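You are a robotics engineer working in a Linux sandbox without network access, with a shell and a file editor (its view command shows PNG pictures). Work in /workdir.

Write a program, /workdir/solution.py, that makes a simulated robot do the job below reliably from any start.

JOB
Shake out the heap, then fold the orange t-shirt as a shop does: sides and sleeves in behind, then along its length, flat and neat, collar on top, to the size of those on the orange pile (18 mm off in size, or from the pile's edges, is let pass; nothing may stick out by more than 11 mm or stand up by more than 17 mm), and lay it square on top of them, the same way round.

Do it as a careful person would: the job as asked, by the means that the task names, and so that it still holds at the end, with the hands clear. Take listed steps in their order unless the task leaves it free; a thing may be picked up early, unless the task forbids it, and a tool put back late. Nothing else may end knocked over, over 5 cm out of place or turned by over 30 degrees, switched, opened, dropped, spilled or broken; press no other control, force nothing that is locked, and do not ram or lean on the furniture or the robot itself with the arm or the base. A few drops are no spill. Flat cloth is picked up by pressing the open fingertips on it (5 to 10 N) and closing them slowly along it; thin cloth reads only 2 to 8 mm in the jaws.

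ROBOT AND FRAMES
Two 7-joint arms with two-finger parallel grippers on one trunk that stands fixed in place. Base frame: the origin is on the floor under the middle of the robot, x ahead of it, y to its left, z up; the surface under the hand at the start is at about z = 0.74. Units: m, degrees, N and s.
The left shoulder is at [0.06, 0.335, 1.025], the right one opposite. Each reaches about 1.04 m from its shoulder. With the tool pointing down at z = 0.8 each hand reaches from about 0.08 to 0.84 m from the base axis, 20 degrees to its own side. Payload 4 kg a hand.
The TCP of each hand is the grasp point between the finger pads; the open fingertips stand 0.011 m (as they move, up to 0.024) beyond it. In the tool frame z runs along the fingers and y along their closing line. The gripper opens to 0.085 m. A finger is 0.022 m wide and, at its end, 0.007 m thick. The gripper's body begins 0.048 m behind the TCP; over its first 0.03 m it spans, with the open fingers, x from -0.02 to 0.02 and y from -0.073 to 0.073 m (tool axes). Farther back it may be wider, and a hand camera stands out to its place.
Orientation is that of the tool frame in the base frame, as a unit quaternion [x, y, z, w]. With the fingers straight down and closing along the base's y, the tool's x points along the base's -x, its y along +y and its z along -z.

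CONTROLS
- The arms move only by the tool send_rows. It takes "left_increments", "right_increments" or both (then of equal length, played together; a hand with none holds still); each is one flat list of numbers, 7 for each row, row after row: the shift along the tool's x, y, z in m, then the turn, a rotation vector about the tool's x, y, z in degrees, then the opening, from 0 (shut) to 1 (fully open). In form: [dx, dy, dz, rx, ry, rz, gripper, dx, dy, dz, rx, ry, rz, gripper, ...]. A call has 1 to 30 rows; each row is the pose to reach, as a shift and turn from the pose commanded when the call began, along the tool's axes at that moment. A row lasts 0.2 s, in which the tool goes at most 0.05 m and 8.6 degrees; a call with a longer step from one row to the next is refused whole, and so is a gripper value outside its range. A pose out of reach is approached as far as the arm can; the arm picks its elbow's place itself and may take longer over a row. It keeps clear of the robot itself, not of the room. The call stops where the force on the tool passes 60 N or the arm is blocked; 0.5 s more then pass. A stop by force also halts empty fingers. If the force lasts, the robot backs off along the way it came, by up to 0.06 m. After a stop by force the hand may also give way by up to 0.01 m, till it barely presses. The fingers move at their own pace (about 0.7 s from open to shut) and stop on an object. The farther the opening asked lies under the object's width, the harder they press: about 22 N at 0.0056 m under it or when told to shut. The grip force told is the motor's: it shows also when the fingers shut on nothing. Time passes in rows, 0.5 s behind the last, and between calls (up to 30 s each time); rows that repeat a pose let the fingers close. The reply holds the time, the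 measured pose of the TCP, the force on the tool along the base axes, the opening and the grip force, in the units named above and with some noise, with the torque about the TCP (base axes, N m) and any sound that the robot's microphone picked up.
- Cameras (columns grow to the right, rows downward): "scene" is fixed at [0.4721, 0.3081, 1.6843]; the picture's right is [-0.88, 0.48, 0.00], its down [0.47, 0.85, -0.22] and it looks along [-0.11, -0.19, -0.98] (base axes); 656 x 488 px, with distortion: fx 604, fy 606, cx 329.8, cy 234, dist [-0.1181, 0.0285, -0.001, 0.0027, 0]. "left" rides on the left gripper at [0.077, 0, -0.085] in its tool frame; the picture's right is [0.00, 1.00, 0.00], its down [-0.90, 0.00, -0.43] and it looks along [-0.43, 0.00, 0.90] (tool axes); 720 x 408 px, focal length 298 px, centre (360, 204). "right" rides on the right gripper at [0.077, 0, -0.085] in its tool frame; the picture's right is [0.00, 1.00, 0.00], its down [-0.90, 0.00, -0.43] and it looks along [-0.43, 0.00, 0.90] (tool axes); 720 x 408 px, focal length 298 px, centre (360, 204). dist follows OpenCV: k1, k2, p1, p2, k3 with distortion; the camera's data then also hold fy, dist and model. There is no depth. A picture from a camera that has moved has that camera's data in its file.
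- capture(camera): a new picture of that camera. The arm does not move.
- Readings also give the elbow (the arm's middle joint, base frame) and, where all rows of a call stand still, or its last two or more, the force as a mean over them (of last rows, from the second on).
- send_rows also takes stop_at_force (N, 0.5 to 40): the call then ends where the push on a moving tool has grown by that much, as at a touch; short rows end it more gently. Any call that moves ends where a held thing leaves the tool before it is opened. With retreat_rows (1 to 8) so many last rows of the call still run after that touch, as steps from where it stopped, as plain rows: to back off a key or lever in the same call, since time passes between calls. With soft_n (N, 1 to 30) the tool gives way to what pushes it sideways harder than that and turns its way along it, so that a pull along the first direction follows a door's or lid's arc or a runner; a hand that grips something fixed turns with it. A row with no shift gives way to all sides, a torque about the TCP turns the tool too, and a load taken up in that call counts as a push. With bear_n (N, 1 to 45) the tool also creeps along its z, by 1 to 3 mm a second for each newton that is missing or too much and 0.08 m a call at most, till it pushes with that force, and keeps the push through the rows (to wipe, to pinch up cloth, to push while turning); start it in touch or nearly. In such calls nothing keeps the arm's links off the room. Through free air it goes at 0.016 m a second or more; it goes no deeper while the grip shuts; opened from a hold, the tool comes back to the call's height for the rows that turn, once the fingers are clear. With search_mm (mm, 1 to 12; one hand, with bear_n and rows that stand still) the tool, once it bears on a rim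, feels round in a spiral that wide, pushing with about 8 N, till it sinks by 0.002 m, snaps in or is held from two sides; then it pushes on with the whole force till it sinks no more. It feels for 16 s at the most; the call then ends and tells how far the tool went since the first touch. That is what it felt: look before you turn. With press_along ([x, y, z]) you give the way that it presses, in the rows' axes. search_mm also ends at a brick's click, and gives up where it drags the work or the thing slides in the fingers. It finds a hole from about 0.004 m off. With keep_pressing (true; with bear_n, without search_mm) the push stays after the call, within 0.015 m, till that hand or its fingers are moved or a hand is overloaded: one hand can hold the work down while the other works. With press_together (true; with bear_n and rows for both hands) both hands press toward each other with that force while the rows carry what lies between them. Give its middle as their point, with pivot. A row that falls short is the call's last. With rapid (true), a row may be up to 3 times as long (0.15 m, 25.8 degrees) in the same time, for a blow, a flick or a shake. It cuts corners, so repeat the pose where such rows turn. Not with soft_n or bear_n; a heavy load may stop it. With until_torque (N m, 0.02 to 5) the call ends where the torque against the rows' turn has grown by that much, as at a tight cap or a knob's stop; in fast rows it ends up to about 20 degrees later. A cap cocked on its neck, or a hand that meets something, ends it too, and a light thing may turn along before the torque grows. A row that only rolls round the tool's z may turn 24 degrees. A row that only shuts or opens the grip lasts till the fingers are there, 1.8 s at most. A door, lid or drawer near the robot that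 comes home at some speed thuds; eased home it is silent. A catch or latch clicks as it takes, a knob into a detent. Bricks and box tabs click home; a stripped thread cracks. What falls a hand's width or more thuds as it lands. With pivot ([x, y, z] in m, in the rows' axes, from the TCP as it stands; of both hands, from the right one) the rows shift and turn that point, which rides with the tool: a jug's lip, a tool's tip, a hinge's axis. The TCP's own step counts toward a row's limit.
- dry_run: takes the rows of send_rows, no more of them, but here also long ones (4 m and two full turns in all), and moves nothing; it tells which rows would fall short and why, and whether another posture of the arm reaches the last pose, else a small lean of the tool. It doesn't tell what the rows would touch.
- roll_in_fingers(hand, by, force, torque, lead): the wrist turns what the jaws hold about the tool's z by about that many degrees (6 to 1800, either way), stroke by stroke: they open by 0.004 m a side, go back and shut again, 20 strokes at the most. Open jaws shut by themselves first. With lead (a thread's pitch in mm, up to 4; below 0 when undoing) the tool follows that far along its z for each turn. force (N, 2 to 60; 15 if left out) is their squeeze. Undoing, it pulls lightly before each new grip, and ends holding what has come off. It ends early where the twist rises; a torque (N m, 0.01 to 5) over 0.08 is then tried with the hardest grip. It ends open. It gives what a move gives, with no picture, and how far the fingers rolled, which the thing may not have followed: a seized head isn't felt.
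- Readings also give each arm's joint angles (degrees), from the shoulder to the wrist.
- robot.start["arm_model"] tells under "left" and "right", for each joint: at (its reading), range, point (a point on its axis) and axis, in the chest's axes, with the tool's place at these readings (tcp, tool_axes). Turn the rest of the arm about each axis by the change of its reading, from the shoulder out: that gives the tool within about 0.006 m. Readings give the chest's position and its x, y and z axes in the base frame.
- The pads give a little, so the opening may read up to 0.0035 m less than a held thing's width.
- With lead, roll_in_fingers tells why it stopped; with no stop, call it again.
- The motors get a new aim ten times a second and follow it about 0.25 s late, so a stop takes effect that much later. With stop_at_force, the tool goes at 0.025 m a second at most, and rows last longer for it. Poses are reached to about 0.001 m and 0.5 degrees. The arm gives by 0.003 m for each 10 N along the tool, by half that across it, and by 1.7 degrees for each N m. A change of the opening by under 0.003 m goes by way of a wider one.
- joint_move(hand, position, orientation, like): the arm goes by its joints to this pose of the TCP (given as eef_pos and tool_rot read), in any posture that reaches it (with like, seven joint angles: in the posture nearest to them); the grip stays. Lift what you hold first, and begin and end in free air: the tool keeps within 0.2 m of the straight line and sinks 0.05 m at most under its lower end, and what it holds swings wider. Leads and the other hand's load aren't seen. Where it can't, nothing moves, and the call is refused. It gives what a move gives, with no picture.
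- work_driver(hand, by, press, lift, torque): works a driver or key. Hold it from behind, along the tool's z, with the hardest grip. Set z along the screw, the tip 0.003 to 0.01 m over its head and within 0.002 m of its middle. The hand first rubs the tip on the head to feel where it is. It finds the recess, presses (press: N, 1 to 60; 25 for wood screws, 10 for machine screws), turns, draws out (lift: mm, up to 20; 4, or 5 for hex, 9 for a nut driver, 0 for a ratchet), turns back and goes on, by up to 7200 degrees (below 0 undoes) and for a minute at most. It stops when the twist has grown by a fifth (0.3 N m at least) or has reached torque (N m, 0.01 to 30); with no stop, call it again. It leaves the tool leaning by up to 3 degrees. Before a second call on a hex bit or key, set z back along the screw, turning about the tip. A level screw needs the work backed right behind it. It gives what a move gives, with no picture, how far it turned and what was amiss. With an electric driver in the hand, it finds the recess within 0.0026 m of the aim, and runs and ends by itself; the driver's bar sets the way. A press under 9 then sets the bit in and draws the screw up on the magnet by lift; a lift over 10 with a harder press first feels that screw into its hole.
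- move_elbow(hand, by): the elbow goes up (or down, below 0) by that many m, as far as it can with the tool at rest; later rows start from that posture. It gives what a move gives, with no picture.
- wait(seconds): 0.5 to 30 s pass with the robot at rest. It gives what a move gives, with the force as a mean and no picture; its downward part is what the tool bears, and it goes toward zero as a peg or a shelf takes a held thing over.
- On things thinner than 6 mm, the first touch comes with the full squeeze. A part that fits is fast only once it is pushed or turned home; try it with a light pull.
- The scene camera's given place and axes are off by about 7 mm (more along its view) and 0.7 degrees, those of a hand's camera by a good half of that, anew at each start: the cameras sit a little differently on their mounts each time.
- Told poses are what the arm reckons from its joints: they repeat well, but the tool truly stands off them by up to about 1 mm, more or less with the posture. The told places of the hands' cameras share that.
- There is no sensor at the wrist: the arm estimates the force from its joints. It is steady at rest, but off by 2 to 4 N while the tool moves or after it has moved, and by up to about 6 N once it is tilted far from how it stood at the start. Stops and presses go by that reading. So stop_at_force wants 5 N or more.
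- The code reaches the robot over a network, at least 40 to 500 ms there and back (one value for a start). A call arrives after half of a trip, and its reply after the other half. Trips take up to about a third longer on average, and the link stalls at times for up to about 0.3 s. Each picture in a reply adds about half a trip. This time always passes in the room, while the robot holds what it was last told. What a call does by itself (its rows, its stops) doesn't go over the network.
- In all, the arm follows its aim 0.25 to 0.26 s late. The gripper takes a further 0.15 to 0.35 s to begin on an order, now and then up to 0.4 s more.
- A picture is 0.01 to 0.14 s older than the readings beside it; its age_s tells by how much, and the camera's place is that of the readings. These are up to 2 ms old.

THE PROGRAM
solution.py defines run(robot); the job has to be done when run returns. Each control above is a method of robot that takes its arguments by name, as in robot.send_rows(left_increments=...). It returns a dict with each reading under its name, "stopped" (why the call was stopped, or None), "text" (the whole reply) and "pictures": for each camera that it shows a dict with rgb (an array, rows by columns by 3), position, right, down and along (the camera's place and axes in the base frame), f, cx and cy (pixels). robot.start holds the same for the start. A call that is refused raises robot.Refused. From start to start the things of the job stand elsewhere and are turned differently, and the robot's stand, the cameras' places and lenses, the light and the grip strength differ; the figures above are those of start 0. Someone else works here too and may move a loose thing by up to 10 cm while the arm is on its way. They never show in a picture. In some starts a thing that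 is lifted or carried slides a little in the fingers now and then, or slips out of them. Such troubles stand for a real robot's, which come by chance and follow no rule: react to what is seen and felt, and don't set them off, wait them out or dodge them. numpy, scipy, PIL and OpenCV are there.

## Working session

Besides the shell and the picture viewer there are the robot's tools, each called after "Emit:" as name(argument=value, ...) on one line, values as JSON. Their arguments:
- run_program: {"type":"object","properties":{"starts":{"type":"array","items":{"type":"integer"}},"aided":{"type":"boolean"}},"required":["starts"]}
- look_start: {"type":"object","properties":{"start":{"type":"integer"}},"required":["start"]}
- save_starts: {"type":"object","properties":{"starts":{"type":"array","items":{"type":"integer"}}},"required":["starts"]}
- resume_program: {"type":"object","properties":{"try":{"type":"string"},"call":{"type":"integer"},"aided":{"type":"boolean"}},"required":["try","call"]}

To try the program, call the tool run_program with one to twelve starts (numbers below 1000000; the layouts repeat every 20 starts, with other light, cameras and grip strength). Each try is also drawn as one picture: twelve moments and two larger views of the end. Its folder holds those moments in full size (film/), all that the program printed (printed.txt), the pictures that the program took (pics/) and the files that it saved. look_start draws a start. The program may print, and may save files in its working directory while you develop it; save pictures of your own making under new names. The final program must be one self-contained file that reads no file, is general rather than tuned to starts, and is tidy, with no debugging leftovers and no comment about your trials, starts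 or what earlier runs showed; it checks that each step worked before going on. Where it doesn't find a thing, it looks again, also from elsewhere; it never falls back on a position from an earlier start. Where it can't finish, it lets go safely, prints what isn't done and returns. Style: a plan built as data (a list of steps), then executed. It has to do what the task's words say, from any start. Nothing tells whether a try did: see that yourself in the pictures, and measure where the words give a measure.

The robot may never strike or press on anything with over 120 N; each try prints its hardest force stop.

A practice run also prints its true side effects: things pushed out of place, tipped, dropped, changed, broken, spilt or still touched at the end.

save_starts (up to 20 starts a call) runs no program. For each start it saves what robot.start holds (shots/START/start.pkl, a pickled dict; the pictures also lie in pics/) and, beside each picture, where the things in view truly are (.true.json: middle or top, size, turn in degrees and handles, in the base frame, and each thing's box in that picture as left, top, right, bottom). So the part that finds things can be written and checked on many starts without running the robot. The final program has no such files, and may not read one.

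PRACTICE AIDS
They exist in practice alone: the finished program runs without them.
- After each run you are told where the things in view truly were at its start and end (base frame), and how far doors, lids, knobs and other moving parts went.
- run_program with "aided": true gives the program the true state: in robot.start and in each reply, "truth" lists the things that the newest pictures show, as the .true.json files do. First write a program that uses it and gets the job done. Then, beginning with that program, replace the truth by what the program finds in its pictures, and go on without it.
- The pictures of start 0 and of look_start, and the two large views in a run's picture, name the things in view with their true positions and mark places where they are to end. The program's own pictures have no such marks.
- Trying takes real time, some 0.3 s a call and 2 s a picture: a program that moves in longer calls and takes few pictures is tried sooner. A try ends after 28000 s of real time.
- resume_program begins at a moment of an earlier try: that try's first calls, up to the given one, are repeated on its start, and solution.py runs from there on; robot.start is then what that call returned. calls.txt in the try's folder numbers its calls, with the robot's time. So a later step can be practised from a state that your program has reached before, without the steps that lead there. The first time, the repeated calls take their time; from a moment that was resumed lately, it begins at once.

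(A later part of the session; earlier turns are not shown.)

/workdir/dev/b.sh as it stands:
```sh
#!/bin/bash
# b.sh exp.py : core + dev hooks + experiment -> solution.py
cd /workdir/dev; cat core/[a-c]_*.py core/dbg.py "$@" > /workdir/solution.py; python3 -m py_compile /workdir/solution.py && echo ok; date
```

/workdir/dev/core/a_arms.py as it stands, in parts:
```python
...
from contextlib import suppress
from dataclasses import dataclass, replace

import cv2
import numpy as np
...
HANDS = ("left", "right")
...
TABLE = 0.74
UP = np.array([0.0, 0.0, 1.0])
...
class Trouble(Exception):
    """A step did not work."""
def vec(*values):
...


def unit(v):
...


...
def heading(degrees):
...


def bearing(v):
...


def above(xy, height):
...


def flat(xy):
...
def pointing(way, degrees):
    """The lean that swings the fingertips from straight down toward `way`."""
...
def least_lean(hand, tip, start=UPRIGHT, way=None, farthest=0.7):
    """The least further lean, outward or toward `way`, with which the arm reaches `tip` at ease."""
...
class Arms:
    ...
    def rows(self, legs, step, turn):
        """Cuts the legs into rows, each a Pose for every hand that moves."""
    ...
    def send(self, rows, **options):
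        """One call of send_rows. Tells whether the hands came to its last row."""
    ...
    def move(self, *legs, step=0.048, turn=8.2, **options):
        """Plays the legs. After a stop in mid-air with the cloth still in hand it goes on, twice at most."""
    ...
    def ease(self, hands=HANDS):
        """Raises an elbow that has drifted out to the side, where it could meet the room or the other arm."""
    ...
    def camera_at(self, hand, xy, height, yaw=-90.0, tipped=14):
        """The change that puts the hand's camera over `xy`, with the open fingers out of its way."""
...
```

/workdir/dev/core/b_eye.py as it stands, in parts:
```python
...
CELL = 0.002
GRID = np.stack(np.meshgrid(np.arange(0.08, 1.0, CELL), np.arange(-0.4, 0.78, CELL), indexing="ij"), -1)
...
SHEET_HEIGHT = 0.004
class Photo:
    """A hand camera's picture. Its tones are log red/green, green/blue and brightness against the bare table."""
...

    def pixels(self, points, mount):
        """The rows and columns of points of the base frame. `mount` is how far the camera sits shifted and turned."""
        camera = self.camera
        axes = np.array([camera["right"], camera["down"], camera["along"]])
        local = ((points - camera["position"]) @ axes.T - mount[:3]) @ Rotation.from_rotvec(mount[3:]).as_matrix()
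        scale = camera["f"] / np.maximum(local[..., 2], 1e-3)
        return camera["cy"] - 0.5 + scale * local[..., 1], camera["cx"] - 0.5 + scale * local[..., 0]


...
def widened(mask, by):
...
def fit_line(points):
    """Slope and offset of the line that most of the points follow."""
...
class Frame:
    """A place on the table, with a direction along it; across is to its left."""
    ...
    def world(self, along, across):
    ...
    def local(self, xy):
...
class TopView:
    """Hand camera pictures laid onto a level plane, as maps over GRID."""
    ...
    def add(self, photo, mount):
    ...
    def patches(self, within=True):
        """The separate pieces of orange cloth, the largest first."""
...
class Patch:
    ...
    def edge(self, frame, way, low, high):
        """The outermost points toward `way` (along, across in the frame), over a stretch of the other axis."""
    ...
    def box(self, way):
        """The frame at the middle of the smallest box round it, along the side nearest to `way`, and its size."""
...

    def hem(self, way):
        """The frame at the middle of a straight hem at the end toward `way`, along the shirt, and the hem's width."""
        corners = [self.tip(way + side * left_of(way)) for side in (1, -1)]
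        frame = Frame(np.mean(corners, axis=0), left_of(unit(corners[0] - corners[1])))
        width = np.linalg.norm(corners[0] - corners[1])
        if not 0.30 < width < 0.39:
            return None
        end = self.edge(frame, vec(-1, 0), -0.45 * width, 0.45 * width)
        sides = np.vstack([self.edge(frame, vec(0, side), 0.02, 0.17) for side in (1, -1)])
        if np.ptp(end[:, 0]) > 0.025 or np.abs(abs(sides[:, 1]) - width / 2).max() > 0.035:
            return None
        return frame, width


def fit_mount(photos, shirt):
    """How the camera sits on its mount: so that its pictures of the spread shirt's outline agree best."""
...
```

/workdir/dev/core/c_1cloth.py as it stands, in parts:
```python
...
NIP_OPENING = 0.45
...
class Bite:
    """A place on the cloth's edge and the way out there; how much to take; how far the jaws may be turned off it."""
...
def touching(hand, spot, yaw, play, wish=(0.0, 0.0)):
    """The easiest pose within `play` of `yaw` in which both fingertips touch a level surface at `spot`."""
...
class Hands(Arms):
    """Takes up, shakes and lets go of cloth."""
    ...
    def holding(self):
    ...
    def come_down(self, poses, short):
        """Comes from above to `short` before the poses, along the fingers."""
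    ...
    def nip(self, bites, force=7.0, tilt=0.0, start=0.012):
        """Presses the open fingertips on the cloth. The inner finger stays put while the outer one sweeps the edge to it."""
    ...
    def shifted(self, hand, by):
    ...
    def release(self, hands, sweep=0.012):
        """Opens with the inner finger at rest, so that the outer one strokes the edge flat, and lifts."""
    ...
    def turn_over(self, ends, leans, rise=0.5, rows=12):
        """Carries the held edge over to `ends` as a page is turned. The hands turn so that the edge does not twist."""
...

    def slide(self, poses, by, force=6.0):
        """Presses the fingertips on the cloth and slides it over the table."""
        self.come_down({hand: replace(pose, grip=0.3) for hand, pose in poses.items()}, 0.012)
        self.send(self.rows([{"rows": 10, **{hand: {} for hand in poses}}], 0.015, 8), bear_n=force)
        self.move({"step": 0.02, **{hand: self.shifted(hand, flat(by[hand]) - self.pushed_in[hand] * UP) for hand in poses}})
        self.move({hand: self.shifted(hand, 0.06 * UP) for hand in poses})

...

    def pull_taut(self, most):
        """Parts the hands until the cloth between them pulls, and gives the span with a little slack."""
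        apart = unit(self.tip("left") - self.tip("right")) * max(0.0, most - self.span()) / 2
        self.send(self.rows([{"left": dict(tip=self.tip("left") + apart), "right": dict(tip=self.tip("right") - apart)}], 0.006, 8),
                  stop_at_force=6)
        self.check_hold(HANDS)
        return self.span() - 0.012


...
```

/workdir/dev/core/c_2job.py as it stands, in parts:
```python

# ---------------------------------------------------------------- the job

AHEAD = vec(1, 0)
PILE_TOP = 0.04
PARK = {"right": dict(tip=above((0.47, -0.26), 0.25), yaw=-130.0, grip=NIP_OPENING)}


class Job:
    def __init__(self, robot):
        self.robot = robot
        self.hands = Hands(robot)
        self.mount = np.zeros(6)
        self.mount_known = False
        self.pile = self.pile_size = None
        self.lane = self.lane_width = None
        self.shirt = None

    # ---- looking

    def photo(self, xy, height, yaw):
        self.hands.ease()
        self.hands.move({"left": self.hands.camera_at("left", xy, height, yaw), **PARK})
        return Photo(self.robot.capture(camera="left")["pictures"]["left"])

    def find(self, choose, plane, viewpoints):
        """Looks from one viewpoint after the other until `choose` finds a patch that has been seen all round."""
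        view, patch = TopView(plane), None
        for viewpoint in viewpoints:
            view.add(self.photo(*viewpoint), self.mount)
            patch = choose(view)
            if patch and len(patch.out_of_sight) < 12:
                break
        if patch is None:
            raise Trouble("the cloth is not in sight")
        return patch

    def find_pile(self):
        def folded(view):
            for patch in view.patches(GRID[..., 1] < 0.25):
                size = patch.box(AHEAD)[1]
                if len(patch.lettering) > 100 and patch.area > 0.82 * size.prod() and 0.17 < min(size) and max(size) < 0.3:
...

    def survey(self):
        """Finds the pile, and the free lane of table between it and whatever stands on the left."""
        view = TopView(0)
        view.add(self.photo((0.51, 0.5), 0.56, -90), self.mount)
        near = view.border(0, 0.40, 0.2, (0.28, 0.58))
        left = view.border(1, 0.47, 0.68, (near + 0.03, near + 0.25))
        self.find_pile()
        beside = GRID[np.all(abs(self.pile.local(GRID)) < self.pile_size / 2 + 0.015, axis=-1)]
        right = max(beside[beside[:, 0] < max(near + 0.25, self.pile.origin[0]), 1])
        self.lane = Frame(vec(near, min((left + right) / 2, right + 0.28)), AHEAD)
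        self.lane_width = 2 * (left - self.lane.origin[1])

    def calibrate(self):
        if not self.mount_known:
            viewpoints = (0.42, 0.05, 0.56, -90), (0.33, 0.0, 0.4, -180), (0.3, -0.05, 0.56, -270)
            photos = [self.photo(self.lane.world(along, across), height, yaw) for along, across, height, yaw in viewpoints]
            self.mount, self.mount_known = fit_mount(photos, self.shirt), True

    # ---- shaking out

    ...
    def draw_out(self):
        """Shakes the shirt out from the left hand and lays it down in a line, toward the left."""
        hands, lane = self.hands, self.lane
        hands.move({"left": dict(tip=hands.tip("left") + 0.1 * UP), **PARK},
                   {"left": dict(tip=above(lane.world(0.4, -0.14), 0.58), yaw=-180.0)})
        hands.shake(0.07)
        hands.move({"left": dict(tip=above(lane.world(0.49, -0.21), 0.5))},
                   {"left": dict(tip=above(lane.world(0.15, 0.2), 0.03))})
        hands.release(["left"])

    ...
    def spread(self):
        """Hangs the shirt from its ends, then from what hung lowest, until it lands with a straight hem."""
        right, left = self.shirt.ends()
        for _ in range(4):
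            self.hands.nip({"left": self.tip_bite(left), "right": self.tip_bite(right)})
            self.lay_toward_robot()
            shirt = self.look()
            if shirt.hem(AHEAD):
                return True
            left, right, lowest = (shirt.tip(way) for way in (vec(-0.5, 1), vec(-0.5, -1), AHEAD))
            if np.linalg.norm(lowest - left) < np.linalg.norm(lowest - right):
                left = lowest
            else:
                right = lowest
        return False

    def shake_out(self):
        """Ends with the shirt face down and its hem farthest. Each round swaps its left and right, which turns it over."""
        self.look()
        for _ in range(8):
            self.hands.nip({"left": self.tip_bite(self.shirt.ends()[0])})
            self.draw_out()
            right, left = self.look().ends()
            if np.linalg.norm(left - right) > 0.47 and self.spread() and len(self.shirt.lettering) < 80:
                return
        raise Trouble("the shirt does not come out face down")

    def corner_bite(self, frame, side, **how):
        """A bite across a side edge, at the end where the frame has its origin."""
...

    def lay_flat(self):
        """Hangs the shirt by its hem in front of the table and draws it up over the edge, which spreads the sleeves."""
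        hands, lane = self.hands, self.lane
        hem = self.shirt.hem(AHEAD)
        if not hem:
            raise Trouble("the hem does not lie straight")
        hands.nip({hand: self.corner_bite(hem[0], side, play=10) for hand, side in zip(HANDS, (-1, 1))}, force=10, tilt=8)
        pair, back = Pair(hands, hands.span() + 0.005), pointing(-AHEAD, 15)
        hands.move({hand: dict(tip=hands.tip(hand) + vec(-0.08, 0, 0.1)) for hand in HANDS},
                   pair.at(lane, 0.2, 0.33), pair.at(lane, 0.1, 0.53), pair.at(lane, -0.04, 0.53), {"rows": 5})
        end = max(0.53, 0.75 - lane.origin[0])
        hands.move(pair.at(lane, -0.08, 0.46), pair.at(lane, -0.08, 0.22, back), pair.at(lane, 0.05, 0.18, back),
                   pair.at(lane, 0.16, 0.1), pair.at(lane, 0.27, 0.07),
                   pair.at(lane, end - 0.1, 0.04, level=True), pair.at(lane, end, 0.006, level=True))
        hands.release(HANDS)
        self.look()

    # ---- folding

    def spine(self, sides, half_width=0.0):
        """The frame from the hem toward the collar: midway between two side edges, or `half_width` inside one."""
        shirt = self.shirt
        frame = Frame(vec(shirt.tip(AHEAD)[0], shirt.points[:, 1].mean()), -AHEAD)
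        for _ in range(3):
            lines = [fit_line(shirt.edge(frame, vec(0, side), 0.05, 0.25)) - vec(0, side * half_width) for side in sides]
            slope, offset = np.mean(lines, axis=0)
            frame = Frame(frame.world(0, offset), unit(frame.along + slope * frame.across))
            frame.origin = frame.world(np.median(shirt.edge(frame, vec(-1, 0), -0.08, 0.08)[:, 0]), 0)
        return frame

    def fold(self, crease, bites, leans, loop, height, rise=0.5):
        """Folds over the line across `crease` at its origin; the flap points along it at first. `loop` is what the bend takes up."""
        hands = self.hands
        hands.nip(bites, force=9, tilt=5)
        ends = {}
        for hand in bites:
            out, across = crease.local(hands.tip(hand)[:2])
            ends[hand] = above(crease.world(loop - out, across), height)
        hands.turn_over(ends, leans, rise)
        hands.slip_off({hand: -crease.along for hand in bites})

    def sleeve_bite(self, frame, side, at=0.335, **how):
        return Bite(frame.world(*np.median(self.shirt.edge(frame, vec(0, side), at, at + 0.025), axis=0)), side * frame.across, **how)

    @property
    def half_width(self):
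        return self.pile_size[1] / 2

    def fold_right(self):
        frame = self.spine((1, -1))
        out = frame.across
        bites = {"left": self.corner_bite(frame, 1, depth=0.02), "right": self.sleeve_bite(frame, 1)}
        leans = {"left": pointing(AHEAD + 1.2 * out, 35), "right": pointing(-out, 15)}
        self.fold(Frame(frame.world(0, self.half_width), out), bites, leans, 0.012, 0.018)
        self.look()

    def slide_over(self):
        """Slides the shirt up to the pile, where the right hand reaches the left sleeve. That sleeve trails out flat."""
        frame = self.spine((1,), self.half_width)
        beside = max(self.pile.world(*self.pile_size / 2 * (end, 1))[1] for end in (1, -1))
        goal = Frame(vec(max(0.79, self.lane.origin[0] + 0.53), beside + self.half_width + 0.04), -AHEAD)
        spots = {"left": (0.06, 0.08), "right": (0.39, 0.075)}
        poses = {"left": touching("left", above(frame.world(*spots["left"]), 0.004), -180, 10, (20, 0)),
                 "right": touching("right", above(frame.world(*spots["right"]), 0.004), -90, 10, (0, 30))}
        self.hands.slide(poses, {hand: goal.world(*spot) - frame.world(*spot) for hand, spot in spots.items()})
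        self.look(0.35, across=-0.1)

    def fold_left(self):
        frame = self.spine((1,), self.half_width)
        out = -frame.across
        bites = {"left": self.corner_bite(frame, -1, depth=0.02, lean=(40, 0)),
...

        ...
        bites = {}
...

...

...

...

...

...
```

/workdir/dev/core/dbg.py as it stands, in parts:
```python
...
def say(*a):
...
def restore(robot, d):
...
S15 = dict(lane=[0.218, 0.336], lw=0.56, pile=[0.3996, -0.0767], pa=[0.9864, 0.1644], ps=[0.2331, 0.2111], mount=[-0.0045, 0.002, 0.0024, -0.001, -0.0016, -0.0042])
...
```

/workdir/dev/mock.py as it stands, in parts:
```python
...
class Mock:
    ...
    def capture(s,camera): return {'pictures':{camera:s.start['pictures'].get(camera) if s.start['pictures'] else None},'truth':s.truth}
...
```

View /workdir/tmp/a.jpg

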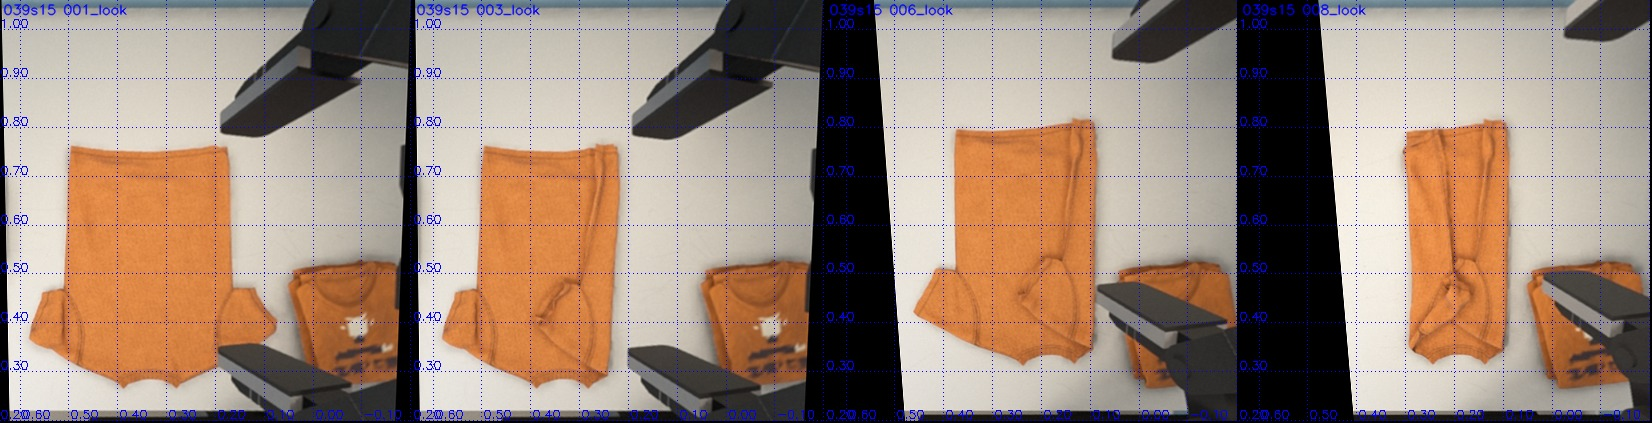

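```bash
cd /workdir/dev
grep -h -B1 "STOP" ../runs/01[5-9]_*/log.txt ../runs/02*/log.txt | grep -v "^--" | grep -B1 -E "60|passed|block" | cut -c1-260 | head -24; cat mock.py; cat m3.py
```

```text
#19 r155 t46 shake_out/spread/lay_toward_robot L[0.608, 0.562, 1.255] w2.9 F2 R[0.601, 0.132, 1.252] w4.3 F1 
#20 r173 t49 spread/lay_toward_robot/pull_taut L[0.608, 0.606, 1.254] w3.2 F4 R[0.6, 0.09, 1.254] w4.3 F5 STOP stopped in row 11 (left hand): the force on the tool changed by as much as was asked; the commanded pose now l
#14 r77 t29 shake_out/draw_out/shake L[0.595, 0.202, 1.335] w4.0 F4 
#15 r86 t31 _run_module_as_main/shake_out/draw_out L[0.667, 0.146, 1.27] w4.0 F9 STOP stopped in row 4 (left hand): the force on the tool passed its limit at 60 N (the readings are from after the 
--
#18 r180 t47 shake_out/draw_out/shake L[0.596, 0.24, 1.334] w4.8 F3 
#19 r189 t49 _run_module_as_main/shake_out/draw_out L[0.666, 0.185, 1.27] w4.8 F3 STOP stopped in row 4 (left hand): the force on the tool passed its limit at 60 N (the readings are from after the 
--
#29 r334 t88 shake_out/spread/lay_toward_robot L[0.613, 0.554, 1.253] w3.8 F1 R[0.61, 0.128, 1.254] w3.5 F4 
#30 r354 t92 spread/lay_toward_robot/pull_taut L[0.613, 0.608, 1.253] w3.8 F5 R[0.609, 0.076, 1.254] w3.5 F4 STOP stopped in row 11 (left hand): the force on the tool changed by as much as was asked; the commanded pose now l
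--
#48 r446 t132 shake_out/spread/lay_toward_robot L[0.567, 0.523, 1.259] w2.9 F1 R[0.566, 0.098, 1.252] w3.3 F3 
#49 r460 t134 spread/lay_toward_robot/pull_taut L[0.567, 0.56, 1.258] w3.3 F4 R[0.565, 0.062, 1.254] w3.5 F3 STOP stopped in row 9 (right hand): the force on the tool changed by as much as was asked; the commanded pose now l
#60 r546 t162 shake_out/spread/lay_toward_robot L[0.57, 0.526, 1.257] w2.4 F1 R[0.563, 0.098, 1.256] w3.3 F3 
#61 r560 t165 spread/lay_toward_robot/pull_taut L[0.569, 0.567, 1.257] w2.4 F3 R[0.564, 0.058, 1.258] w3.5 F5 STOP stopped in row 10 (left hand): the force on the tool changed by as much as was asked; the commanded pose now l
--
#73 r658 t197 spread/lay_toward_robot/pull_taut L[0.57, 0.555, 1.257] w3.3 F4 R[0.563, 0.069, 1.256] w4.4 F4 STOP stopped in row 11 (left hand): the force on the tool changed by as much as was asked; the commanded pose now l
#94 r829 t252 shake_out/draw_out/shake L[0.607, 0.178, 1.334] w2.0 F2 
#95 r833 t253 _run_module_as_main/shake_out/draw_out L[0.67, 0.128, 1.276] w2.0 F4 STOP stopped in row 4 (left hand): the force on the tool passed its limit at 60 N (the readings are from after the 
#96 r838 t255 _run_module_as_main/shake_out/draw_out L[0.68, 0.116, 1.268] w2.0 F2 STOP stopped in row 4 (left hand): the force on the tool passed its limit at 60 N (the readings are from after the 
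--
#116 r984 t312 spread/lay_toward_robot/pull_taut L[0.57, 0.58, 1.256] w2.9 F4 R[0.565, 0.041, 1.255] w3.3 F4 STOP stopped in row 11 (left hand): the force on the tool changed by as much as was asked; the commanded pose now l
#18 r175 t50 shake_out/draw_out/shake L[0.605, 0.197, 1.333] w3.4 F3 
#19 r183 t51 _run_module_as_main/shake_out/draw_out L[0.67, 0.146, 1.273] w3.4 F2 STOP stopped in row 4 (left hand): the force on the tool passed its limit at 60 N (the readings are from after the 
import pickle, numpy as np, sys
from scipy.spatial.transform import Rotation as Rot
S0=pickle.load(open('/workdir/shots/0/start.pkl','rb'))
def rodr(a,t):
    K=np.array([[0,-a[2],a[1]],[a[2],0,-a[0]],[-a[1],a[0],0]]); return np.eye(3)+np.sin(t)*K+(1-np.cos(t))*K@K
M={h:(np.array(S0['arm_model'][h]['point']),np.array([a/np.linalg.norm(a) for a in np.array(S0['arm_model'][h]['axis'])]),np.array(S0['arm_model'][h]['at']),np.array(S0['arm_model'][h]['tcp']),np.array(S0['arm_model'][h]['tool_axes']).T) for h in('left','right')}
C=np.array([0,0,1.025])
def fk(h,q):
    P,Ax,at,tcp,T=M[h]; R=np.eye(3); t=np.zeros(3); pts=[]; axes=[]
    for i in range(7):
        pts.append(R@P[i]+t+C); axes.append(R@Ax[i]); r=rodr(Ax[i],np.radians(q[i]-at[i])); t=R@(P[i]-r@P[i])+t; R=R@r
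    return R@tcp+t+C, R@T, np.array(pts), np.array(axes)
def step(h,q,p,R):
    q=np.array(q,float)
    for _ in range(30):
        a,Q,pts,ax=fk(h,q); e=np.r_[p-a,Rot.from_matrix(R@Q.T).as_rotvec()*0.3]
        n=np.linalg.norm(e)
        if n<2e-4: break
        if n>0.02: e*=0.02/n
        J=np.r_[np.cross(ax,a-pts).T,ax.T*0.3]
        q+=np.degrees(J.T@np.linalg.solve(J@J.T+1e-4*np.eye(6),e))
    return q,n
def segd(a,b,c,d):
    u=np.linspace(0,1,12)[:,None]; return np.linalg.norm((a+u*(b-a))[:,None]-(c+u*(d-c))[None],axis=2).min()
def caps(h,q):
    p,R,pts,_=fk(h,q); z=R[:,2]; x=R[:,0]
    return [('base',pts[0],pts[1],.05),('upper',pts[1],pts[3],.05),('fore',pts[3],pts[5],.045),('wrist',pts[5],p-.08*z,.045),('cam',p-.09*z+.08*x,p-.16*z+.06*x,.025),('fing',p-.08*z,p+.015*z,.02)]
class Refused(Exception): pass
class Mock:
    Refused=Refused
    def __init__(s,n=0,truth=None,q=None):
        s.start=pickle.load(open(f'/workdir/shots/{n}/start.pkl','rb')); s.q=q or {h:np.array(s.start[h+'_joint angles']) for h in('left','right')}
        s.g={h:1.0 for h in s.q}; s.t=0; s.n=0; s.truth=truth; s.start['truth']=truth; s.warn=[]; s.quiet=False; s.start.update(s.reply())
    def reply(s):
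        d={'t':s.t,'stopped':None,'text':'','pictures':{}}
        for h in s.q:
            p,R,pts,_=fk(h,s.q[h]); d.update({h+'_eef_pos':list(p),h+'_tool_rot':list(Rot.from_matrix(R).as_quat()),h+'_force':[0,0,0],h+'_gripper_width':max(0.004,0.085*s.g[h]),h+'_joint angles':s.q[h].round(1).tolist(),h+'_elbow':pts[3].round(3).tolist()})
        return d
    def capture(s,camera): return {'pictures':{camera:s.start['pictures'].get(camera) if s.start['pictures'] else None},'truth':s.truth}
    def joint_move(s,hand,position,orientation,like):
        s.q[hand]=like
        for _ in range(5): s.q[hand],e=step(hand,s.q[hand],np.array(position),Rot.from_quat(orientation).as_matrix())
        return s.reply()
    def move_elbow(s,hand,by):
        q=np.array(s.q[hand],float); p,R,pts,_=fk(hand,q); goal=pts[3][2]+by
        for _ in range(150):
            a,Q,pts,ax=fk(hand,q); J=np.r_[np.cross(ax,a-pts).T,ax.T]; n=np.linalg.svd(J)[2][-1]
            dz=np.cross(ax[:3],pts[3]-pts[:3])[:,2]@n[:3]
            if abs(dz)<0.004 or pts[3][2]>=goal: break
            q,_=step(hand,q+np.sign(dz)*n*1.5,p,R)
        s.q[hand]=q; s.t+=1.5; s.elb=getattr(s,'elb',0)+1
        return s.reply()
    def wait(s,seconds): return s.reply()
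    def send_rows(s,left_increments=None,right_increments=None,rapid=False,**kw):
        s.n+=1; rows={h:np.reshape(r,(-1,7)) for h,r in(('left',left_increments),('right',right_increments)) if r is not None}
        base={h:fk(h,s.q[h])[:2] for h in rows}; n=len(next(iter(rows.values()))); assert n<=30; w={}
        for h,r in rows.items():
            r0=np.r_[np.zeros((1,7)),r]; k=3 if rapid else 1
            assert np.linalg.norm(np.diff(r0[:,:3],axis=0),axis=1).max()<=0.05*k,'step'
            RR=Rot.from_rotvec(r0[:,3:6],degrees=True); assert np.degrees((RR[:-1].inv()*RR[1:]).magnitude()).max()<=8.6*k,'turn'
        for i in range(n):
            for h,r in rows.items():
                p0,R0=base[h]; s.q[h],e=step(h,s.q[h],p0+R0@r[i,:3],R0@Rot.from_rotvec(r[i,3:6],degrees=True).as_matrix()); s.g[h]=r[i,6]; q=s.q[h]
                pts=fk(h,q)[2]
                for name,bad,v in(('err',e>2e-3,e),('j2',q[1]<0,q[1]),('j4',not 15<q[3]<142,q[3]),('j6',abs(q[5])>113,q[5]),('j7',abs(q[6])>168,q[6]),('j5',abs(q[4])>160,q[4]),('j3',abs(q[2])>70,q[2]),('wall',pts[3:,1].min()<-0.37,pts[3:,1].min())):
                    if bad: w[h+' '+name]=(i,round(float(v),3))
                for nm,a,b,rad in caps(h,q)[2:5]:
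                    if min(a[2],b[2])-rad<0.745: w[h+' table '+nm]=(i,round(float(min(a[2],b[2])-rad),3))
            cl,cr=caps('left',s.q['left']),caps('right',s.q['right'])
            d=min((segd(a[1],a[2],b[1],b[2])-a[3]-b[3],a[0],b[0]) for a in cl for b in cr)
            if d[0]<0.05 and d[0]<w.get('arms',(0,1))[1]: w['arms']=(i,round(float(d[0]),3),d[1],d[2])
        s.t+=0.2*n+0.7
        if w:
            s.warn.append(w)
            if not s.quiet:
                import traceback; fr=[f for f in traceback.extract_stack() if f.filename=='sol' and f.name not in('call','send','move')][::-1]
                print('call',s.n,[f'{f.name}:{f.lineno}' for f in fr[:3]],w)
        return s.reply()
def load(path='/workdir/solution.py'):
    g={}; exec(compile(open(path).read(),'sol','exec'),g); return g
exec(open('/workdir/dev/m2.py').read().split("\nif __name__")[0])
g['say']=lambda *a:None; g['peek']=lambda *a:None
def shirt_poly(f,l=1,r=1,a0=0):
    P=[(0,.172),(.29,.181),(.289,.2),(.38,.245),(.42,.184),(.468,.1),(.495,.054)]; F=[(a0,.105),(.465,.105),(.495,.054)]
    return patch([f.world(a,c) for a,c in (P if l else F)]+[f.world(a,-c) for a,c in (P if r else F)[::-1]])
def show(m):
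    sr=m.send_rows; me=m.move_elbow
    def s(**k):
        r=sr(**k); print(m.n,[round(v) for v in m.q['left']],[round(v) for v in m.q['right']]); return r
    def e(**k):
        r=me(**k); print('elbow',k['hand'],[round(v) for v in m.q[k['hand']]]); return r
    m.send_rows=s; m.move_elbow=e
if __name__=='__main__':
  for L in LAY[:int(sys.argv[1]) if len(sys.argv)>1 else 9]:
    print('--',L); m,j=job(*L); W=j.lane.world; j.mount_known=True
    if len(sys.argv)>2: show(m)
    y=max(j.pile.world(*j.pile_size/2*(e,1))[1] for e in (1,-1))+.145
    f=Frame(W(max(.51,.73-L[1]),-.025),heading(182)); f2=Frame(vec(max(.79,L[1]+.53),y),heading(180)); st=iter([(f,1,1),(f,0,1),(f2,0,1),(f2,0,0),(f2,0,0,.25),(f2,0,0)])
    def look(a=.3,h=.56,p=0,across=0): j.photo(W(a,.06+across),h,-90); j.shirt=shirt_poly(*next(st)); return j.shirt
    j.look=look; j.find_pile=lambda: j.photo(j.pile.origin+(0,.06),.44,-180); look(); j.fold_right(); j.slide_over(); j.fold_left(); j.fold_length(); j.lay_on_pile(); j.find_pile(); print(m.elb, m.t)
```

```bash
cd /workdir/dev; cp -r core core_v1; cat m2.py | head -30; python3 - <<'E'
import re
p='core/c_1cloth.py'; s=open(p).read()
i=s.index("    def slide(self"); k=s.index("    def pull_taut")
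s=s[:i]+'''    def slide(self, poses, shifts, force=6.0):
        """Presses the fingertips on the cloth and slides it over the table, to each of `shifts` in turn."""
        self.come_down({hand: replace(pose, grip=0.3) for hand, pose in poses.items()}, 0.012)
        self.send(self.rows([{"rows": 10, **{hand: {} for hand in poses}}], 0.015, 8), bear_n=force)
        self.move(*({hand: self.shifted(hand, flat(by[hand]) - self.pushed_in[hand] * UP) for hand in poses} for by in shifts),
                  step=0.02)
        self.move({hand: self.shifted(hand, 0.08 * UP) for hand in poses})

    def slip_off(self, hands, way):
        """Opens, and nudges the freed edge toward `way` so that it falls flat."""
        self.move({"rows": 4, **{hand: dict(grip=NIP_OPENING) for hand in hands}},
                  {"rows": 3, **{hand: self.shifted(hand, 0.03 * flat(way) + 0.008 * UP) for hand in hands}},
                  {hand: self.shifted(hand, 0.04 * flat(way) + 0.08 * UP) for hand in hands})

'''+s[k:]
open(p,'w').write(s)

p='core/b_eye.py'; s=open(p).read()
s=s.replace('''    def hem(self, way):''','''    def rectangle(self, way):
        """The frame at the middle of the rectangle that its edges follow, along `way`, and its size."""
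        frame, size = self.box(way)
        for _ in range(2):
            ends = [fit_line(self.edge(frame, vec(end, 0), -0.4 * size[1], 0.4 * size[1])[:, ::-1]) for end in (-1, 1)]
            sides = [fit_line(self.edge(frame, vec(0, side), -0.4 * size[0], 0.4 * size[0])) for side in (-1, 1)]
            slopes, offsets = np.transpose([ends, sides], (2, 0, 1))
            frame = Frame(frame.world(*offsets.mean(axis=1)), unit(frame.along + (slopes[1].sum() - slopes[0, 0]) / 3 * frame.across))
            size = np.diff(offsets)[:, 0] + CELL
        return frame, size

    def sticks_out(self, frame, size):
        return (abs(frame.local(self.outline)) - size / 2).max()

    def hem(self, way):''')
s+='''

def relief(photos, mount, patch, base):
    """The heights over `base` at which two pictures of a patch's weave agree, clear of its rim."""
    window = ndimage.find_objects(patch.mask.astype(int))[0]
    heights = np.arange(-0.004, 0.065, 0.001)
    misfits = []
    for height in heights:
        points = np.dstack([GRID[window], np.full(patch.mask[window].shape, TABLE + base + height)])
        first, second = (ndimage.map_coordinates(photo.weave, photo.pixels(points, mount), order=1) for photo in photos)
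        misfits.append(ndimage.gaussian_filter(np.minimum((first - second) ** 2, 2.5), 0.004 / CELL))
    found = ndimage.median_filter(heights[np.argmin(misfits, axis=0)], 5)
    return found[~widened(~patch.mask, 0.008)[window]]
'''
s=s.replace('''    def pixels(self, points, mount):''','''    @cached_property
    def weave(self):
        """The fine grain of the picture, at even contrast."""
        light = np.log(self.camera["rgb"].astype(np.float32).sum(axis=2) + 8)
        grain = cv2.GaussianBlur(light, (0, 0), 0.7) - cv2.GaussianBlur(light, (0, 0), 3)
        return grain / np.sqrt(cv2.GaussianBlur(grain ** 2, (0, 0), 3) + 1e-5)

    def pixels(self, points, mount):''')
open(p,'w').write(s)
p='core/a_arms.py'; s=open(p).read()
s=s.replace("from dataclasses import dataclass, replace\n","from dataclasses import dataclass, replace\nfrom functools import cached_property\n")
open(p,'w').write(s)

p='core/c_2job.py'; s=open(p).read()
a=s.index("    def survey(self)"); b=s.index("    # ---- folding")
mid=s[a:b]
mid=mid.replace('lane.world(0.49, -0.21), 0.5)','lane.world(0.44, -0.19), 0.49)')
mid=mid.replace('''        hem = self.shirt.hem(AHEAD)
        if not hem:
            raise Trouble("the hem does not lie straight")
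        hands.nip({hand: self.corner_bite(hem[0], side, play=10)''','''        hem = self.shirt.hem(AHEAD)[0]
        hands.nip({hand: self.corner_bite(hem, side, play=10)''')
mid=mid.replace('''        self.look()
        for _ in range(8):''','''        for _ in range(6):''')
mid=mid.replace('''            if np.linalg.norm(left - right) > 0.47 and self.spread() and len(self.shirt.lettering) < 80:
                return
        raise Trouble("the shirt does not come out face down")
''','''            if np.linalg.norm(left - right) > 0.47 and self.spread() and self.is_spread():
                return self.calibrate()
''').replace("for _ in range(4):\n            self.hands.nip({\"left\"","for _ in range(3):\n            self.hands.nip({\"left\"")
mid=mid.replace('''            self.mount, self.mount_known = fit_mount(photos, self.shirt), True
''','''            self.mount, self.mount_known = fit_mount(photos, self.shirt), True
            self.look()
''').replace("    def calibrate(self):\n","    def calibrate(self):\n        \"\"\"Finds out, once, how the camera sits on the hand.\"\"\"\n")
head='''

# ---------------------------------------------------------------- the job

AHEAD = vec(1, 0)
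PILE_TOP = 0.04
PACKET_RIM = 0.012
GAP_TO_PILE = 0.045
PARK = {"left": dict(tip=above((0.45, 0.52), 0.3), yaw=-180.0, grip=NIP_OPENING),
        "right": dict(tip=above((0.47, -0.26), 0.25), yaw=-130.0, grip=NIP_OPENING)}


class Job:
    """The steps and their checks. A frame of the shirt starts at the hem and runs toward the collar."""

    def __init__(self, robot):
        self.robot = robot
        self.hands = Hands(robot)
        self.mount = np.zeros(6)
        self.mount_known = False
        self.pile = self.pile_size = None
        self.lane = self.lane_width = None
        self.shirt = None

    # ---- looking

    def photo(self, xy, height, yaw):
        self.hands.ease()
        self.hands.move({"left": self.hands.camera_at("left", xy, height, yaw), "right": PARK["right"]})
        return Photo(self.robot.capture(camera="left")["pictures"]["left"])

    def find(self, choose, plane, viewpoints):
        """Looks from one viewpoint after the other until `choose` finds a patch that has been seen all round."""
        view, patch = TopView(plane), None
        for viewpoint in viewpoints:
            view.add(self.photo(*viewpoint), self.mount)
            patch = choose(view)
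            if patch and len(patch.out_of_sight) < 12:
                break
        if patch is None:
            raise Trouble("the cloth is not in sight")
        return patch

    def find_folded(self, plane):
        """The folded shirt that lies uppermost at the pile's place."""
        guess = self.pile.origin if self.pile else vec(0.44, -0.05)

        def folded(view):
            for patch in view.patches(GRID[..., 1] < 0.25):
                frame, size = patch.box(AHEAD)
                near = np.linalg.norm(frame.origin - guess) < (0.15 if self.pile else 0.25)
                if near and len(patch.lettering) > 100 and patch.area > 0.82 * size.prod() and 0.17 < min(size) and max(size) < 0.3:
                    return patch

        offsets = (0, 0.06), (0.12, 0.06), (-0.08, -0.04), (0.05, 0.15)
        return self.find(folded, plane, [(guess + offset, 0.44, -180) for offset in offsets])

    def find_pile(self):
        patch = self.find_folded(PILE_TOP - 0.004)
        self.pile, self.pile_size = patch.box(patch.points.mean(axis=0) - patch.lettering.mean(axis=0))

    def find_shirt(self, near, plane, viewpoints):
        off_pile = np.any(abs(self.pile.local(GRID)) > self.pile_size / 2 + 0.018, axis=-1)

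        def nearest(view):
            return max(view.patches(off_pile), default=None, key=lambda patch: np.sum(np.linalg.norm(patch.points - near, axis=1) < 0.25))

        self.shirt = self.find(nearest, plane, viewpoints)
        return self.shirt

    def look(self, near=None):
        """The shirt as it lies now."""
        near = self.lane.world(0.3, 0) if near is None else near
        offsets = (0, 0.06), (0, -0.1), (0.12, 0.16), (0.0, -0.22), (0.2, -0.35)
        return self.find_shirt(near, SHEET_HEIGHT, [(near + offset, 0.56, -90) for offset in offsets])

    def look_closely(self, near):
        """The folded shirt as it lies now."""
        return self.find_shirt(near, PACKET_RIM, [(near + offset, 0.42, -180) for offset in ((0, 0), (-0.08, 0.06), (0.03, -0.08))])

    def stands_up(self, patch, base):
        """How far the highest part of a folded shirt is over the rest of it."""
        middle = patch.points.mean(axis=0)
        photos = [self.photo(middle + offset, base + 0.38, -180) for offset in ((-0.06, 0.04), (0.0, -0.04))]
        heights = relief(photos, self.mount, patch, base)
        return np.percentile(heights, 99.7) - np.median(heights)

'''
tail='''    # ---- folding

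    @property
    def half_width(self):
        return self.pile_size[1] / 2

    def spine(self, *sides):
        """The shirt's frame: midway between both side edges, or half a folded shirt inside the one given."""
        shirt, inside = self.shirt, self.half_width if len(sides) == 1 else 0.0
        frame = Frame(vec(shirt.tip(AHEAD)[0], shirt.points[:, 1].mean()), -AHEAD)
        for _ in range(3):
            lines = [fit_line(shirt.edge(frame, vec(0, side), 0.05, 0.25)) - vec(0, side * inside) for side in sides]
            slope, offset = np.mean(lines, axis=0)
            frame = Frame(frame.world(0, offset), unit(frame.along + slope * frame.across))
            frame.origin = frame.world(np.median(shirt.edge(frame, vec(-1, 0), -0.08, 0.08)[:, 0]), 0)
        return frame

    def length(self, frame):
        return frame.local(self.shirt.outline)[:, 0].max()

    def sleeve_bite(self, frame, side, **how):
        outward = unit(side * frame.across + 0.35 * frame.along)
        return Bite(self.shirt.tip(outward), outward, 0.03, **how)

    def end_bites(self, frame, across, depth):
        """Bites on both sides of the near end, where the frame has its origin, with the hands leaning apart."""
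        bites = {}
        for hand, side, lean in ("left", 1, -32), ("right", -1, 20):
            at = side * np.sign(frame.along[0]) * across
            along = np.median(self.shirt.edge(frame, vec(-1, 0), at - 0.012, at + 0.012)[:, 0])
            bites[hand] = Bite(frame.world(along, at), -frame.along, depth, 25, (0, lean), -90)
        return bites

    def fold(self, crease, bites, leans, short, rise=0.5):
        """Folds over the line across `crease`, along which the flap points. Each hand ends `short` of its mirror image."""
        hands = self.hands
        hands.nip(bites, force=9, tilt=5)
        ends = {}
        for hand in HANDS:
            out, across = crease.local(hands.tip(hand)[:2])
            ends[hand] = above(crease.world(short[hand] - out, across), 0.018)
        hands.turn_over(ends, leans, rise)
        hands.slip_off(HANDS, -crease.along)

    def fold_right(self):
        frame = self.spine(1, -1)
        out = frame.across
        bites = {"left": self.corner_bite(frame, 1, depth=0.02), "right": self.sleeve_bite(frame, 1)}
        leans = {"left": pointing(AHEAD + 1.2 * out, 35), "right": pointing(-out, 15)}
        self.fold(Frame(frame.world(0, self.half_width), out), bites, leans, {"left": 0.0, "right": 0.018})
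        self.look()

    def slide(self, frame, goals, spots, poses):
        """Slides the shirt so that its frame comes to each of `goals` in turn. The hands press at their `spots` in it."""
        shifts = [{hand: goal.world(*spots[hand]) - frame.world(*spots[hand]) for hand in HANDS} for goal in goals]
        self.hands.slide(poses, shifts)

    def place_beside_pile(self):
        beside = max(self.pile.world(*self.pile_size / 2 * (end, 1))[1] for end in (1, -1))
        return Frame(vec(max(0.78, self.lane.origin[0] + 0.53), beside + self.half_width + 0.04), -AHEAD)

    def slide_over(self):
        """Slides the shirt up to the pile, where the right hand reaches the left sleeve. It ends straight across, to trail square."""
        frame, goal = self.spine(1), self.place_beside_pile()
        halfway = Frame(vec(goal.origin[0], (goal.origin[1] + 2 * frame.origin[1]) / 3), goal.along)
        spots = {"left": (0.06, 0.08), "right": (0.39, 0.075)}
        poses = {"left": touching("left", above(frame.world(*spots["left"]), 0.004), -180, 10, (20, 0)),
                 "right": touching("right", above(frame.world(*spots["right"]), 0.004), -90, 10, (0, 30))}
        self.slide(frame, (halfway, goal), spots, poses)
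        self.look(goal.world(0.25, -0.05))

    def fold_left(self):
        frame = self.spine(1)
        out = -frame.across
        bites = {"left": self.corner_bite(frame, -1, depth=0.02, lean=(40, 0)),
                 "right": self.sleeve_bite(frame, -1, play=45, lean=45 * heading(50))}
        leans = {"left": pointing(AHEAD + 0.7 * out, 40), "right": pointing(out, 45)}
        self.fold(Frame(frame.world(0, -self.half_width), out), bites, leans, {"left": 0.004, "right": 0.018})
        self.look(frame.world(0.25, 0))

    def fold_length(self):
        """Folds the collar over to the hem, in a low roll that keeps the sleeves in their place."""
        frame = self.spine(1, -1)
        length = self.length(frame)
        bites = self.end_bites(Frame(frame.world(length, 0), -frame.along), 0.074, 0.026)
        leans = {"left": pointing(frame.across, 25), "right": pointing(-frame.across, 25)}
        self.fold(Frame(frame.world(length / 2, 0), frame.along), bites, leans, dict.fromkeys(HANDS, -0.008), 0.33)
        self.look_closely(frame.world(length / 4, 0))

    # ---- onto the pile

    def place_behind_pile(self):
        return Frame(self.pile.world(self.pile_size[0] + GAP_TO_PILE, 0), self.pile.along)

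    def slide_behind(self):
        """Slides the folded shirt round the pile's corner until it lies in line with the pile."""
        self.find_pile()
        frame, goal = self.shirt.rectangle(AHEAD)[0], self.place_behind_pile()
        along, across = goal.local(frame.origin)
        clear = Frame(goal.world(max(0.0, along / 2), across if along < 0 else across / 2), goal.along)
        spots = {"left": (-0.02, 0.065), "right": (-0.02, -0.075)}
        poses = {hand: touching(hand, above(frame.world(*spots[hand]), 0.016), way - 180, 10, 30 * heading(way))
                 for hand, way in (("left", -35), ("right", 30))}
        self.slide(frame, (clear, goal), spots, poses)
        self.look_closely(goal.origin)

    def lay_on_pile(self):
        """Takes the shirt by its fold and draws it up onto the pile, flat all the way."""
        hands = self.hands
        self.find_pile()
        packet, size = self.shirt.rectangle(self.pile.along)
        hands.nip(self.end_bites(Frame(packet.world(-size[0] / 2, 0), packet.along), 0.075, 0.03), force=9, tilt=8)
        starts = dict(hands.pose)
        turn = bearing(self.pile.along) - bearing(packet.along)

        def held(along, height):
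            leg = {}
            for hand, start in starts.items():
                tip = above(self.pile.world(*packet.local(start.tip[:2]) + (along, 0)), height)
                leg[hand] = dict(tip=tip, yaw=start.yaw + turn, lean=least_lean(hand, tip, start.lean))
            return leg

        first = self.pile.local(packet.origin)[0]
        hands.move(held(first - 0.03, PILE_TOP + 0.04), held(first - 0.12, PILE_TOP + 0.05), held(0.04, PILE_TOP + 0.03),
                   held(0.0, PILE_TOP + 0.01), step=0.02)
        hands.slip_off(HANDS, -self.pile.along)

    def let_go(self):
        """Lays down in the lane whatever hangs from a hand, and takes the open hands out of the way."""
        hands = self.hands
        held = [hand for hand in hands.holding() if hands.tip(hand)[2] > TABLE + 0.035][:1]
        free = [hand for hand in HANDS if hand not in held]
        hands.move({"rows": 4, **{hand: dict(grip=NIP_OPENING) for hand in free}},
                   {hand: dict(tip=above(hands.tip(hand), max(0.12, hands.tip(hand)[2] - TABLE))) for hand in free})
        hands.ease()
        hands.move({hand: PARK[hand] for hand in free})
        for hand in held:
            hands.move({hand: dict(tip=above(hands.tip(hand), 0.45))}, {hand: dict(tip=above(self.lane.world(0.4, -0.1), 0.45))},
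                       {hand: dict(tip=above(self.lane.world(0.2, -0.08), 0.03))})
            hands.release([hand])

    # ---- checks

    def is_spread(self):
        """Face down, with a straight hem farthest."""
        return bool(self.shirt.hem(AHEAD)) and len(self.shirt.lettering) < 80

    def is_long(self, frame):
        return abs(self.length(frame) / self.pile_size[0] - 2.1) < 0.13

    def sleeve_is_out(self, frame, side):
        body = np.median(self.shirt.edge(frame, vec(0, side), 0.05, 0.25)[:, 1])
        return side * (frame.local(self.shirt.tip(side * frame.across))[1] - body) > 0.055

    def crease_is_true(self, frame, side):
        crease = side * self.shirt.edge(frame, vec(0, side), 0.02, self.length(frame) - 0.06)[:, 1]
        return abs(crease - self.half_width).max() < 0.012

    def is_flat(self):
        frame = self.spine(1, -1)
        return self.is_spread() and self.is_long(frame) and self.sleeve_is_out(frame, 1) and self.sleeve_is_out(frame, -1)

    def is_half_folded(self):
        frame = self.spine(1)
        return self.is_long(frame) and self.crease_is_true(frame, 1) and self.sleeve_is_out(frame, -1)

    def is_beside_pile(self):
        return self.is_half_folded() and np.linalg.norm(self.spine(1).origin - self.place_beside_pile().origin) < 0.03

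    def is_strip(self):
        frame = self.spine(1, -1)
        return self.is_long(frame) and self.crease_is_true(frame, 1) and self.crease_is_true(frame, -1)

    def has_size(self):
        frame, size = self.shirt.rectangle(AHEAD)
        return len(self.shirt.lettering) > 100 and abs(size - self.pile_size).max() < 0.014 and self.shirt.sticks_out(frame, size) < 0.01

    def is_neat(self):
        return self.has_size() and self.stands_up(self.shirt, 0.0) < 0.016

    def is_behind_pile(self):
        frame, goal = self.shirt.rectangle(AHEAD)[0], self.place_behind_pile()
        return self.has_size() and np.linalg.norm(frame.origin - goal.origin) < 0.025 and frame.along @ goal.along > np.cos(0.12)

    def is_on_pile(self):
        patch = self.find_folded(PILE_TOP + PACKET_RIM)
        return patch.sticks_out(self.pile, self.pile_size) < 0.014 and self.stands_up(patch, PILE_TOP) < 0.016


# ---------------------------------------------------------------- the plan

PLAN = [
    ("shake out the heap", Job.shake_out, Job.is_spread),
    ("lay the shirt flat, face down", Job.lay_flat, Job.is_flat),
    ("fold in the right side and sleeve", Job.fold_right, Job.is_half_folded),
    ("slide the shirt up to the pile", Job.slide_over, Job.is_beside_pile),
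    ("fold in the left side and sleeve", Job.fold_left, Job.is_strip),
    ("fold the shirt along its length", Job.fold_length, Job.is_neat),
    ("slide it in line with the pile", Job.slide_behind, Job.is_behind_pile),
    ("lay it on the pile", Job.lay_on_pile, Job.is_on_pile),
]
'''
open(p,'w').write(head+mid+tail)
E
cat > x11.py <<'E'
def metrics(j, name):
    s = j.shirt; mm = lambda v: np.round(np.asarray(v) * 1000).astype(int).tolist(); out = {}
    try:
        if name in ("lay_flat", "fold_right", "slide_over", "fold_left"):
            f = j.spine(1, -1) if name in ("lay_flat", "fold_left") else j.spine(1)
            out = dict(o=mm(f.origin), b=round(float(bearing(-f.along)), 1), L=mm(j.length(f)), let=len(s.lettering))
            for side in (1, -1): out[side] = [mm(side * np.median(s.edge(f, vec(0, side), a, a + 0.02)[:, 1])) for a in (0.02, 0.12, 0.24, 0.33, 0.42)] + [mm(side * f.local(s.tip(side * f.across))[1])]
            out["hem"] = [mm(np.median(s.edge(f, vec(-1, 0), c - 0.01, c + 0.01)[:, 0])) for c in (-0.085, 0, 0.085)]
        elif name in ("fold_length", "slide_behind", "lay_on_pile"):
            if name == "lay_on_pile": s = j.find_folded(PILE_TOP + PACKET_RIM)
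            f, size = s.rectangle(AHEAD); ref = j.pile if name == "lay_on_pile" else j.place_behind_pile()
            out = dict(size=mm(size), box=mm(s.box(AHEAD)[1]), out=mm(s.sticks_out(f, size)), off=mm(ref.local(f.origin)), turn=round(float(bearing(f.along) - bearing(ref.along)), 1), let=mm(f.local(s.lettering.mean(0))), pile=mm(j.pile_size))
    except Exception as e: out["exc"] = repr(e)[:60]
    say("M", name, out)
_su = Job.stands_up
def stands_up(j, patch, base):
    v = _su(j, patch, base); say("M stands_up", round(float(v) * 1000)); return v
Job.stands_up = stands_up
def chain(j, first, last=8):
    for name, do, check in PLAN[first:last]:
        do(j); metrics(j, do.__name__)
        try: ok = bool(check(j))
        except Trouble as e: ok = repr(e)
        say("CHECK", check.__name__, ok)
        if do is Job.fold_length and not j.has_size(): j.stands_up(j.shirt, 0)
        if do is Job.lay_on_pile and ok is not True: j.stands_up(j.find_folded(PILE_TOP + PACKET_RIM), PILE_TOP)
def main(robot):
    j = restore(robot, S15); j.look(); metrics(j, "lay_flat"); chain(j, 2)
E
sh b.sh x11.py
```

```text
"""kinematic check of the primitives on the arm mock, with made-up shirts"""
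import sys,os; sys.path.insert(0,'/workdir/dev'); os.chdir('/workdir/tmp')
from mock import *
g=load(); globals().update({k:v for k,v in g.items() if not k.startswith('__')})
def patch(poly):
    m=np.zeros(GRID.shape[:2],np.uint8); cv2.fillPoly(m,[np.round((np.array(poly)-GRID[0,0])/CELL).astype(np.int32)[:,::-1]],1); v=TopView(0); v.seen[:]=True; return Patch(v,m>0)
def job(n,near,yc,pile):
    m=Mock(n); j=Job(m); j.lane=Frame(vec(near,yc),AHEAD); j.lane_width=0.56; j.pile=Frame(vec(*pile[:2]),heading(pile[2])); j.pile_size=vec(.234,.21)
    g['Photo']=lambda p:None
    return m,j
LAY=((1,.205,.35,(.37,-.07,3)),(14,.305,.31,(.543,-.087,6)),(5,.205,.37,(.414,-.054,27)),(3,.205,.35,(.393,-.039,-9)))
if __name__=='__main__':
  for L in LAY:
    print('--',L); m,j=job(*L); W=j.lane.world
    j.photo((.51,.5),.56,-90)
    for o in (0, 0.06), (0.12, 0.06), (-0.08, -0.04), (0.05, 0.15): j.photo(j.pile.origin+o,.44,-180)
    for a,c in (0, 0.06), (0, -0.1), (0.12, 0.16), (0.0, -0.22): j.photo(W(.3+a,c),.56,-90)
    for tip,out in ((W(.25,-.12),vec(0,-1)),(W(.08,-.25),vec(0,-1)),(W(.45,-.17),unit(vec(1,-1)))):
        j.hands.nip({'left':Bite(tip,out,.034,90)}); j.draw_out(); j.photo(W(.3,.06),.56,-90)
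    for l,r in ((W(.15,.2),W(.48,-.2)),(W(.08,.25),W(.42,-.08)),(W(.42,.08),W(.08,-.25)),(W(.08,.2),W(.56,-.14))):
        try: j.hands.nip({'left':Bite(l,unit(l-r),.034,90),'right':Bite(r,unit(r-l),.034,90)})
        except Trouble as e: print(e); continue
        j.lay_toward_robot(); j.photo(W(.3,.06),.56,-90)
    for along, across, height, yaw in (0.42, 0.05, 0.56, -90), (0.33, 0.0, 0.4, -180), (0.3, -0.05, 0.56, -270): j.photo(W(along,across),height,yaw)
    j.mount_known=True
    def look(): j.photo(W(.3,.06),.56,-90); return patch([W(.44,.17),W(.45,-.17),W(.1,-.17),W(.1,.17)])
    j.look=look; j.lay_flat(); print('t',m.t)
ok
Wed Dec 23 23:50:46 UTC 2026
```

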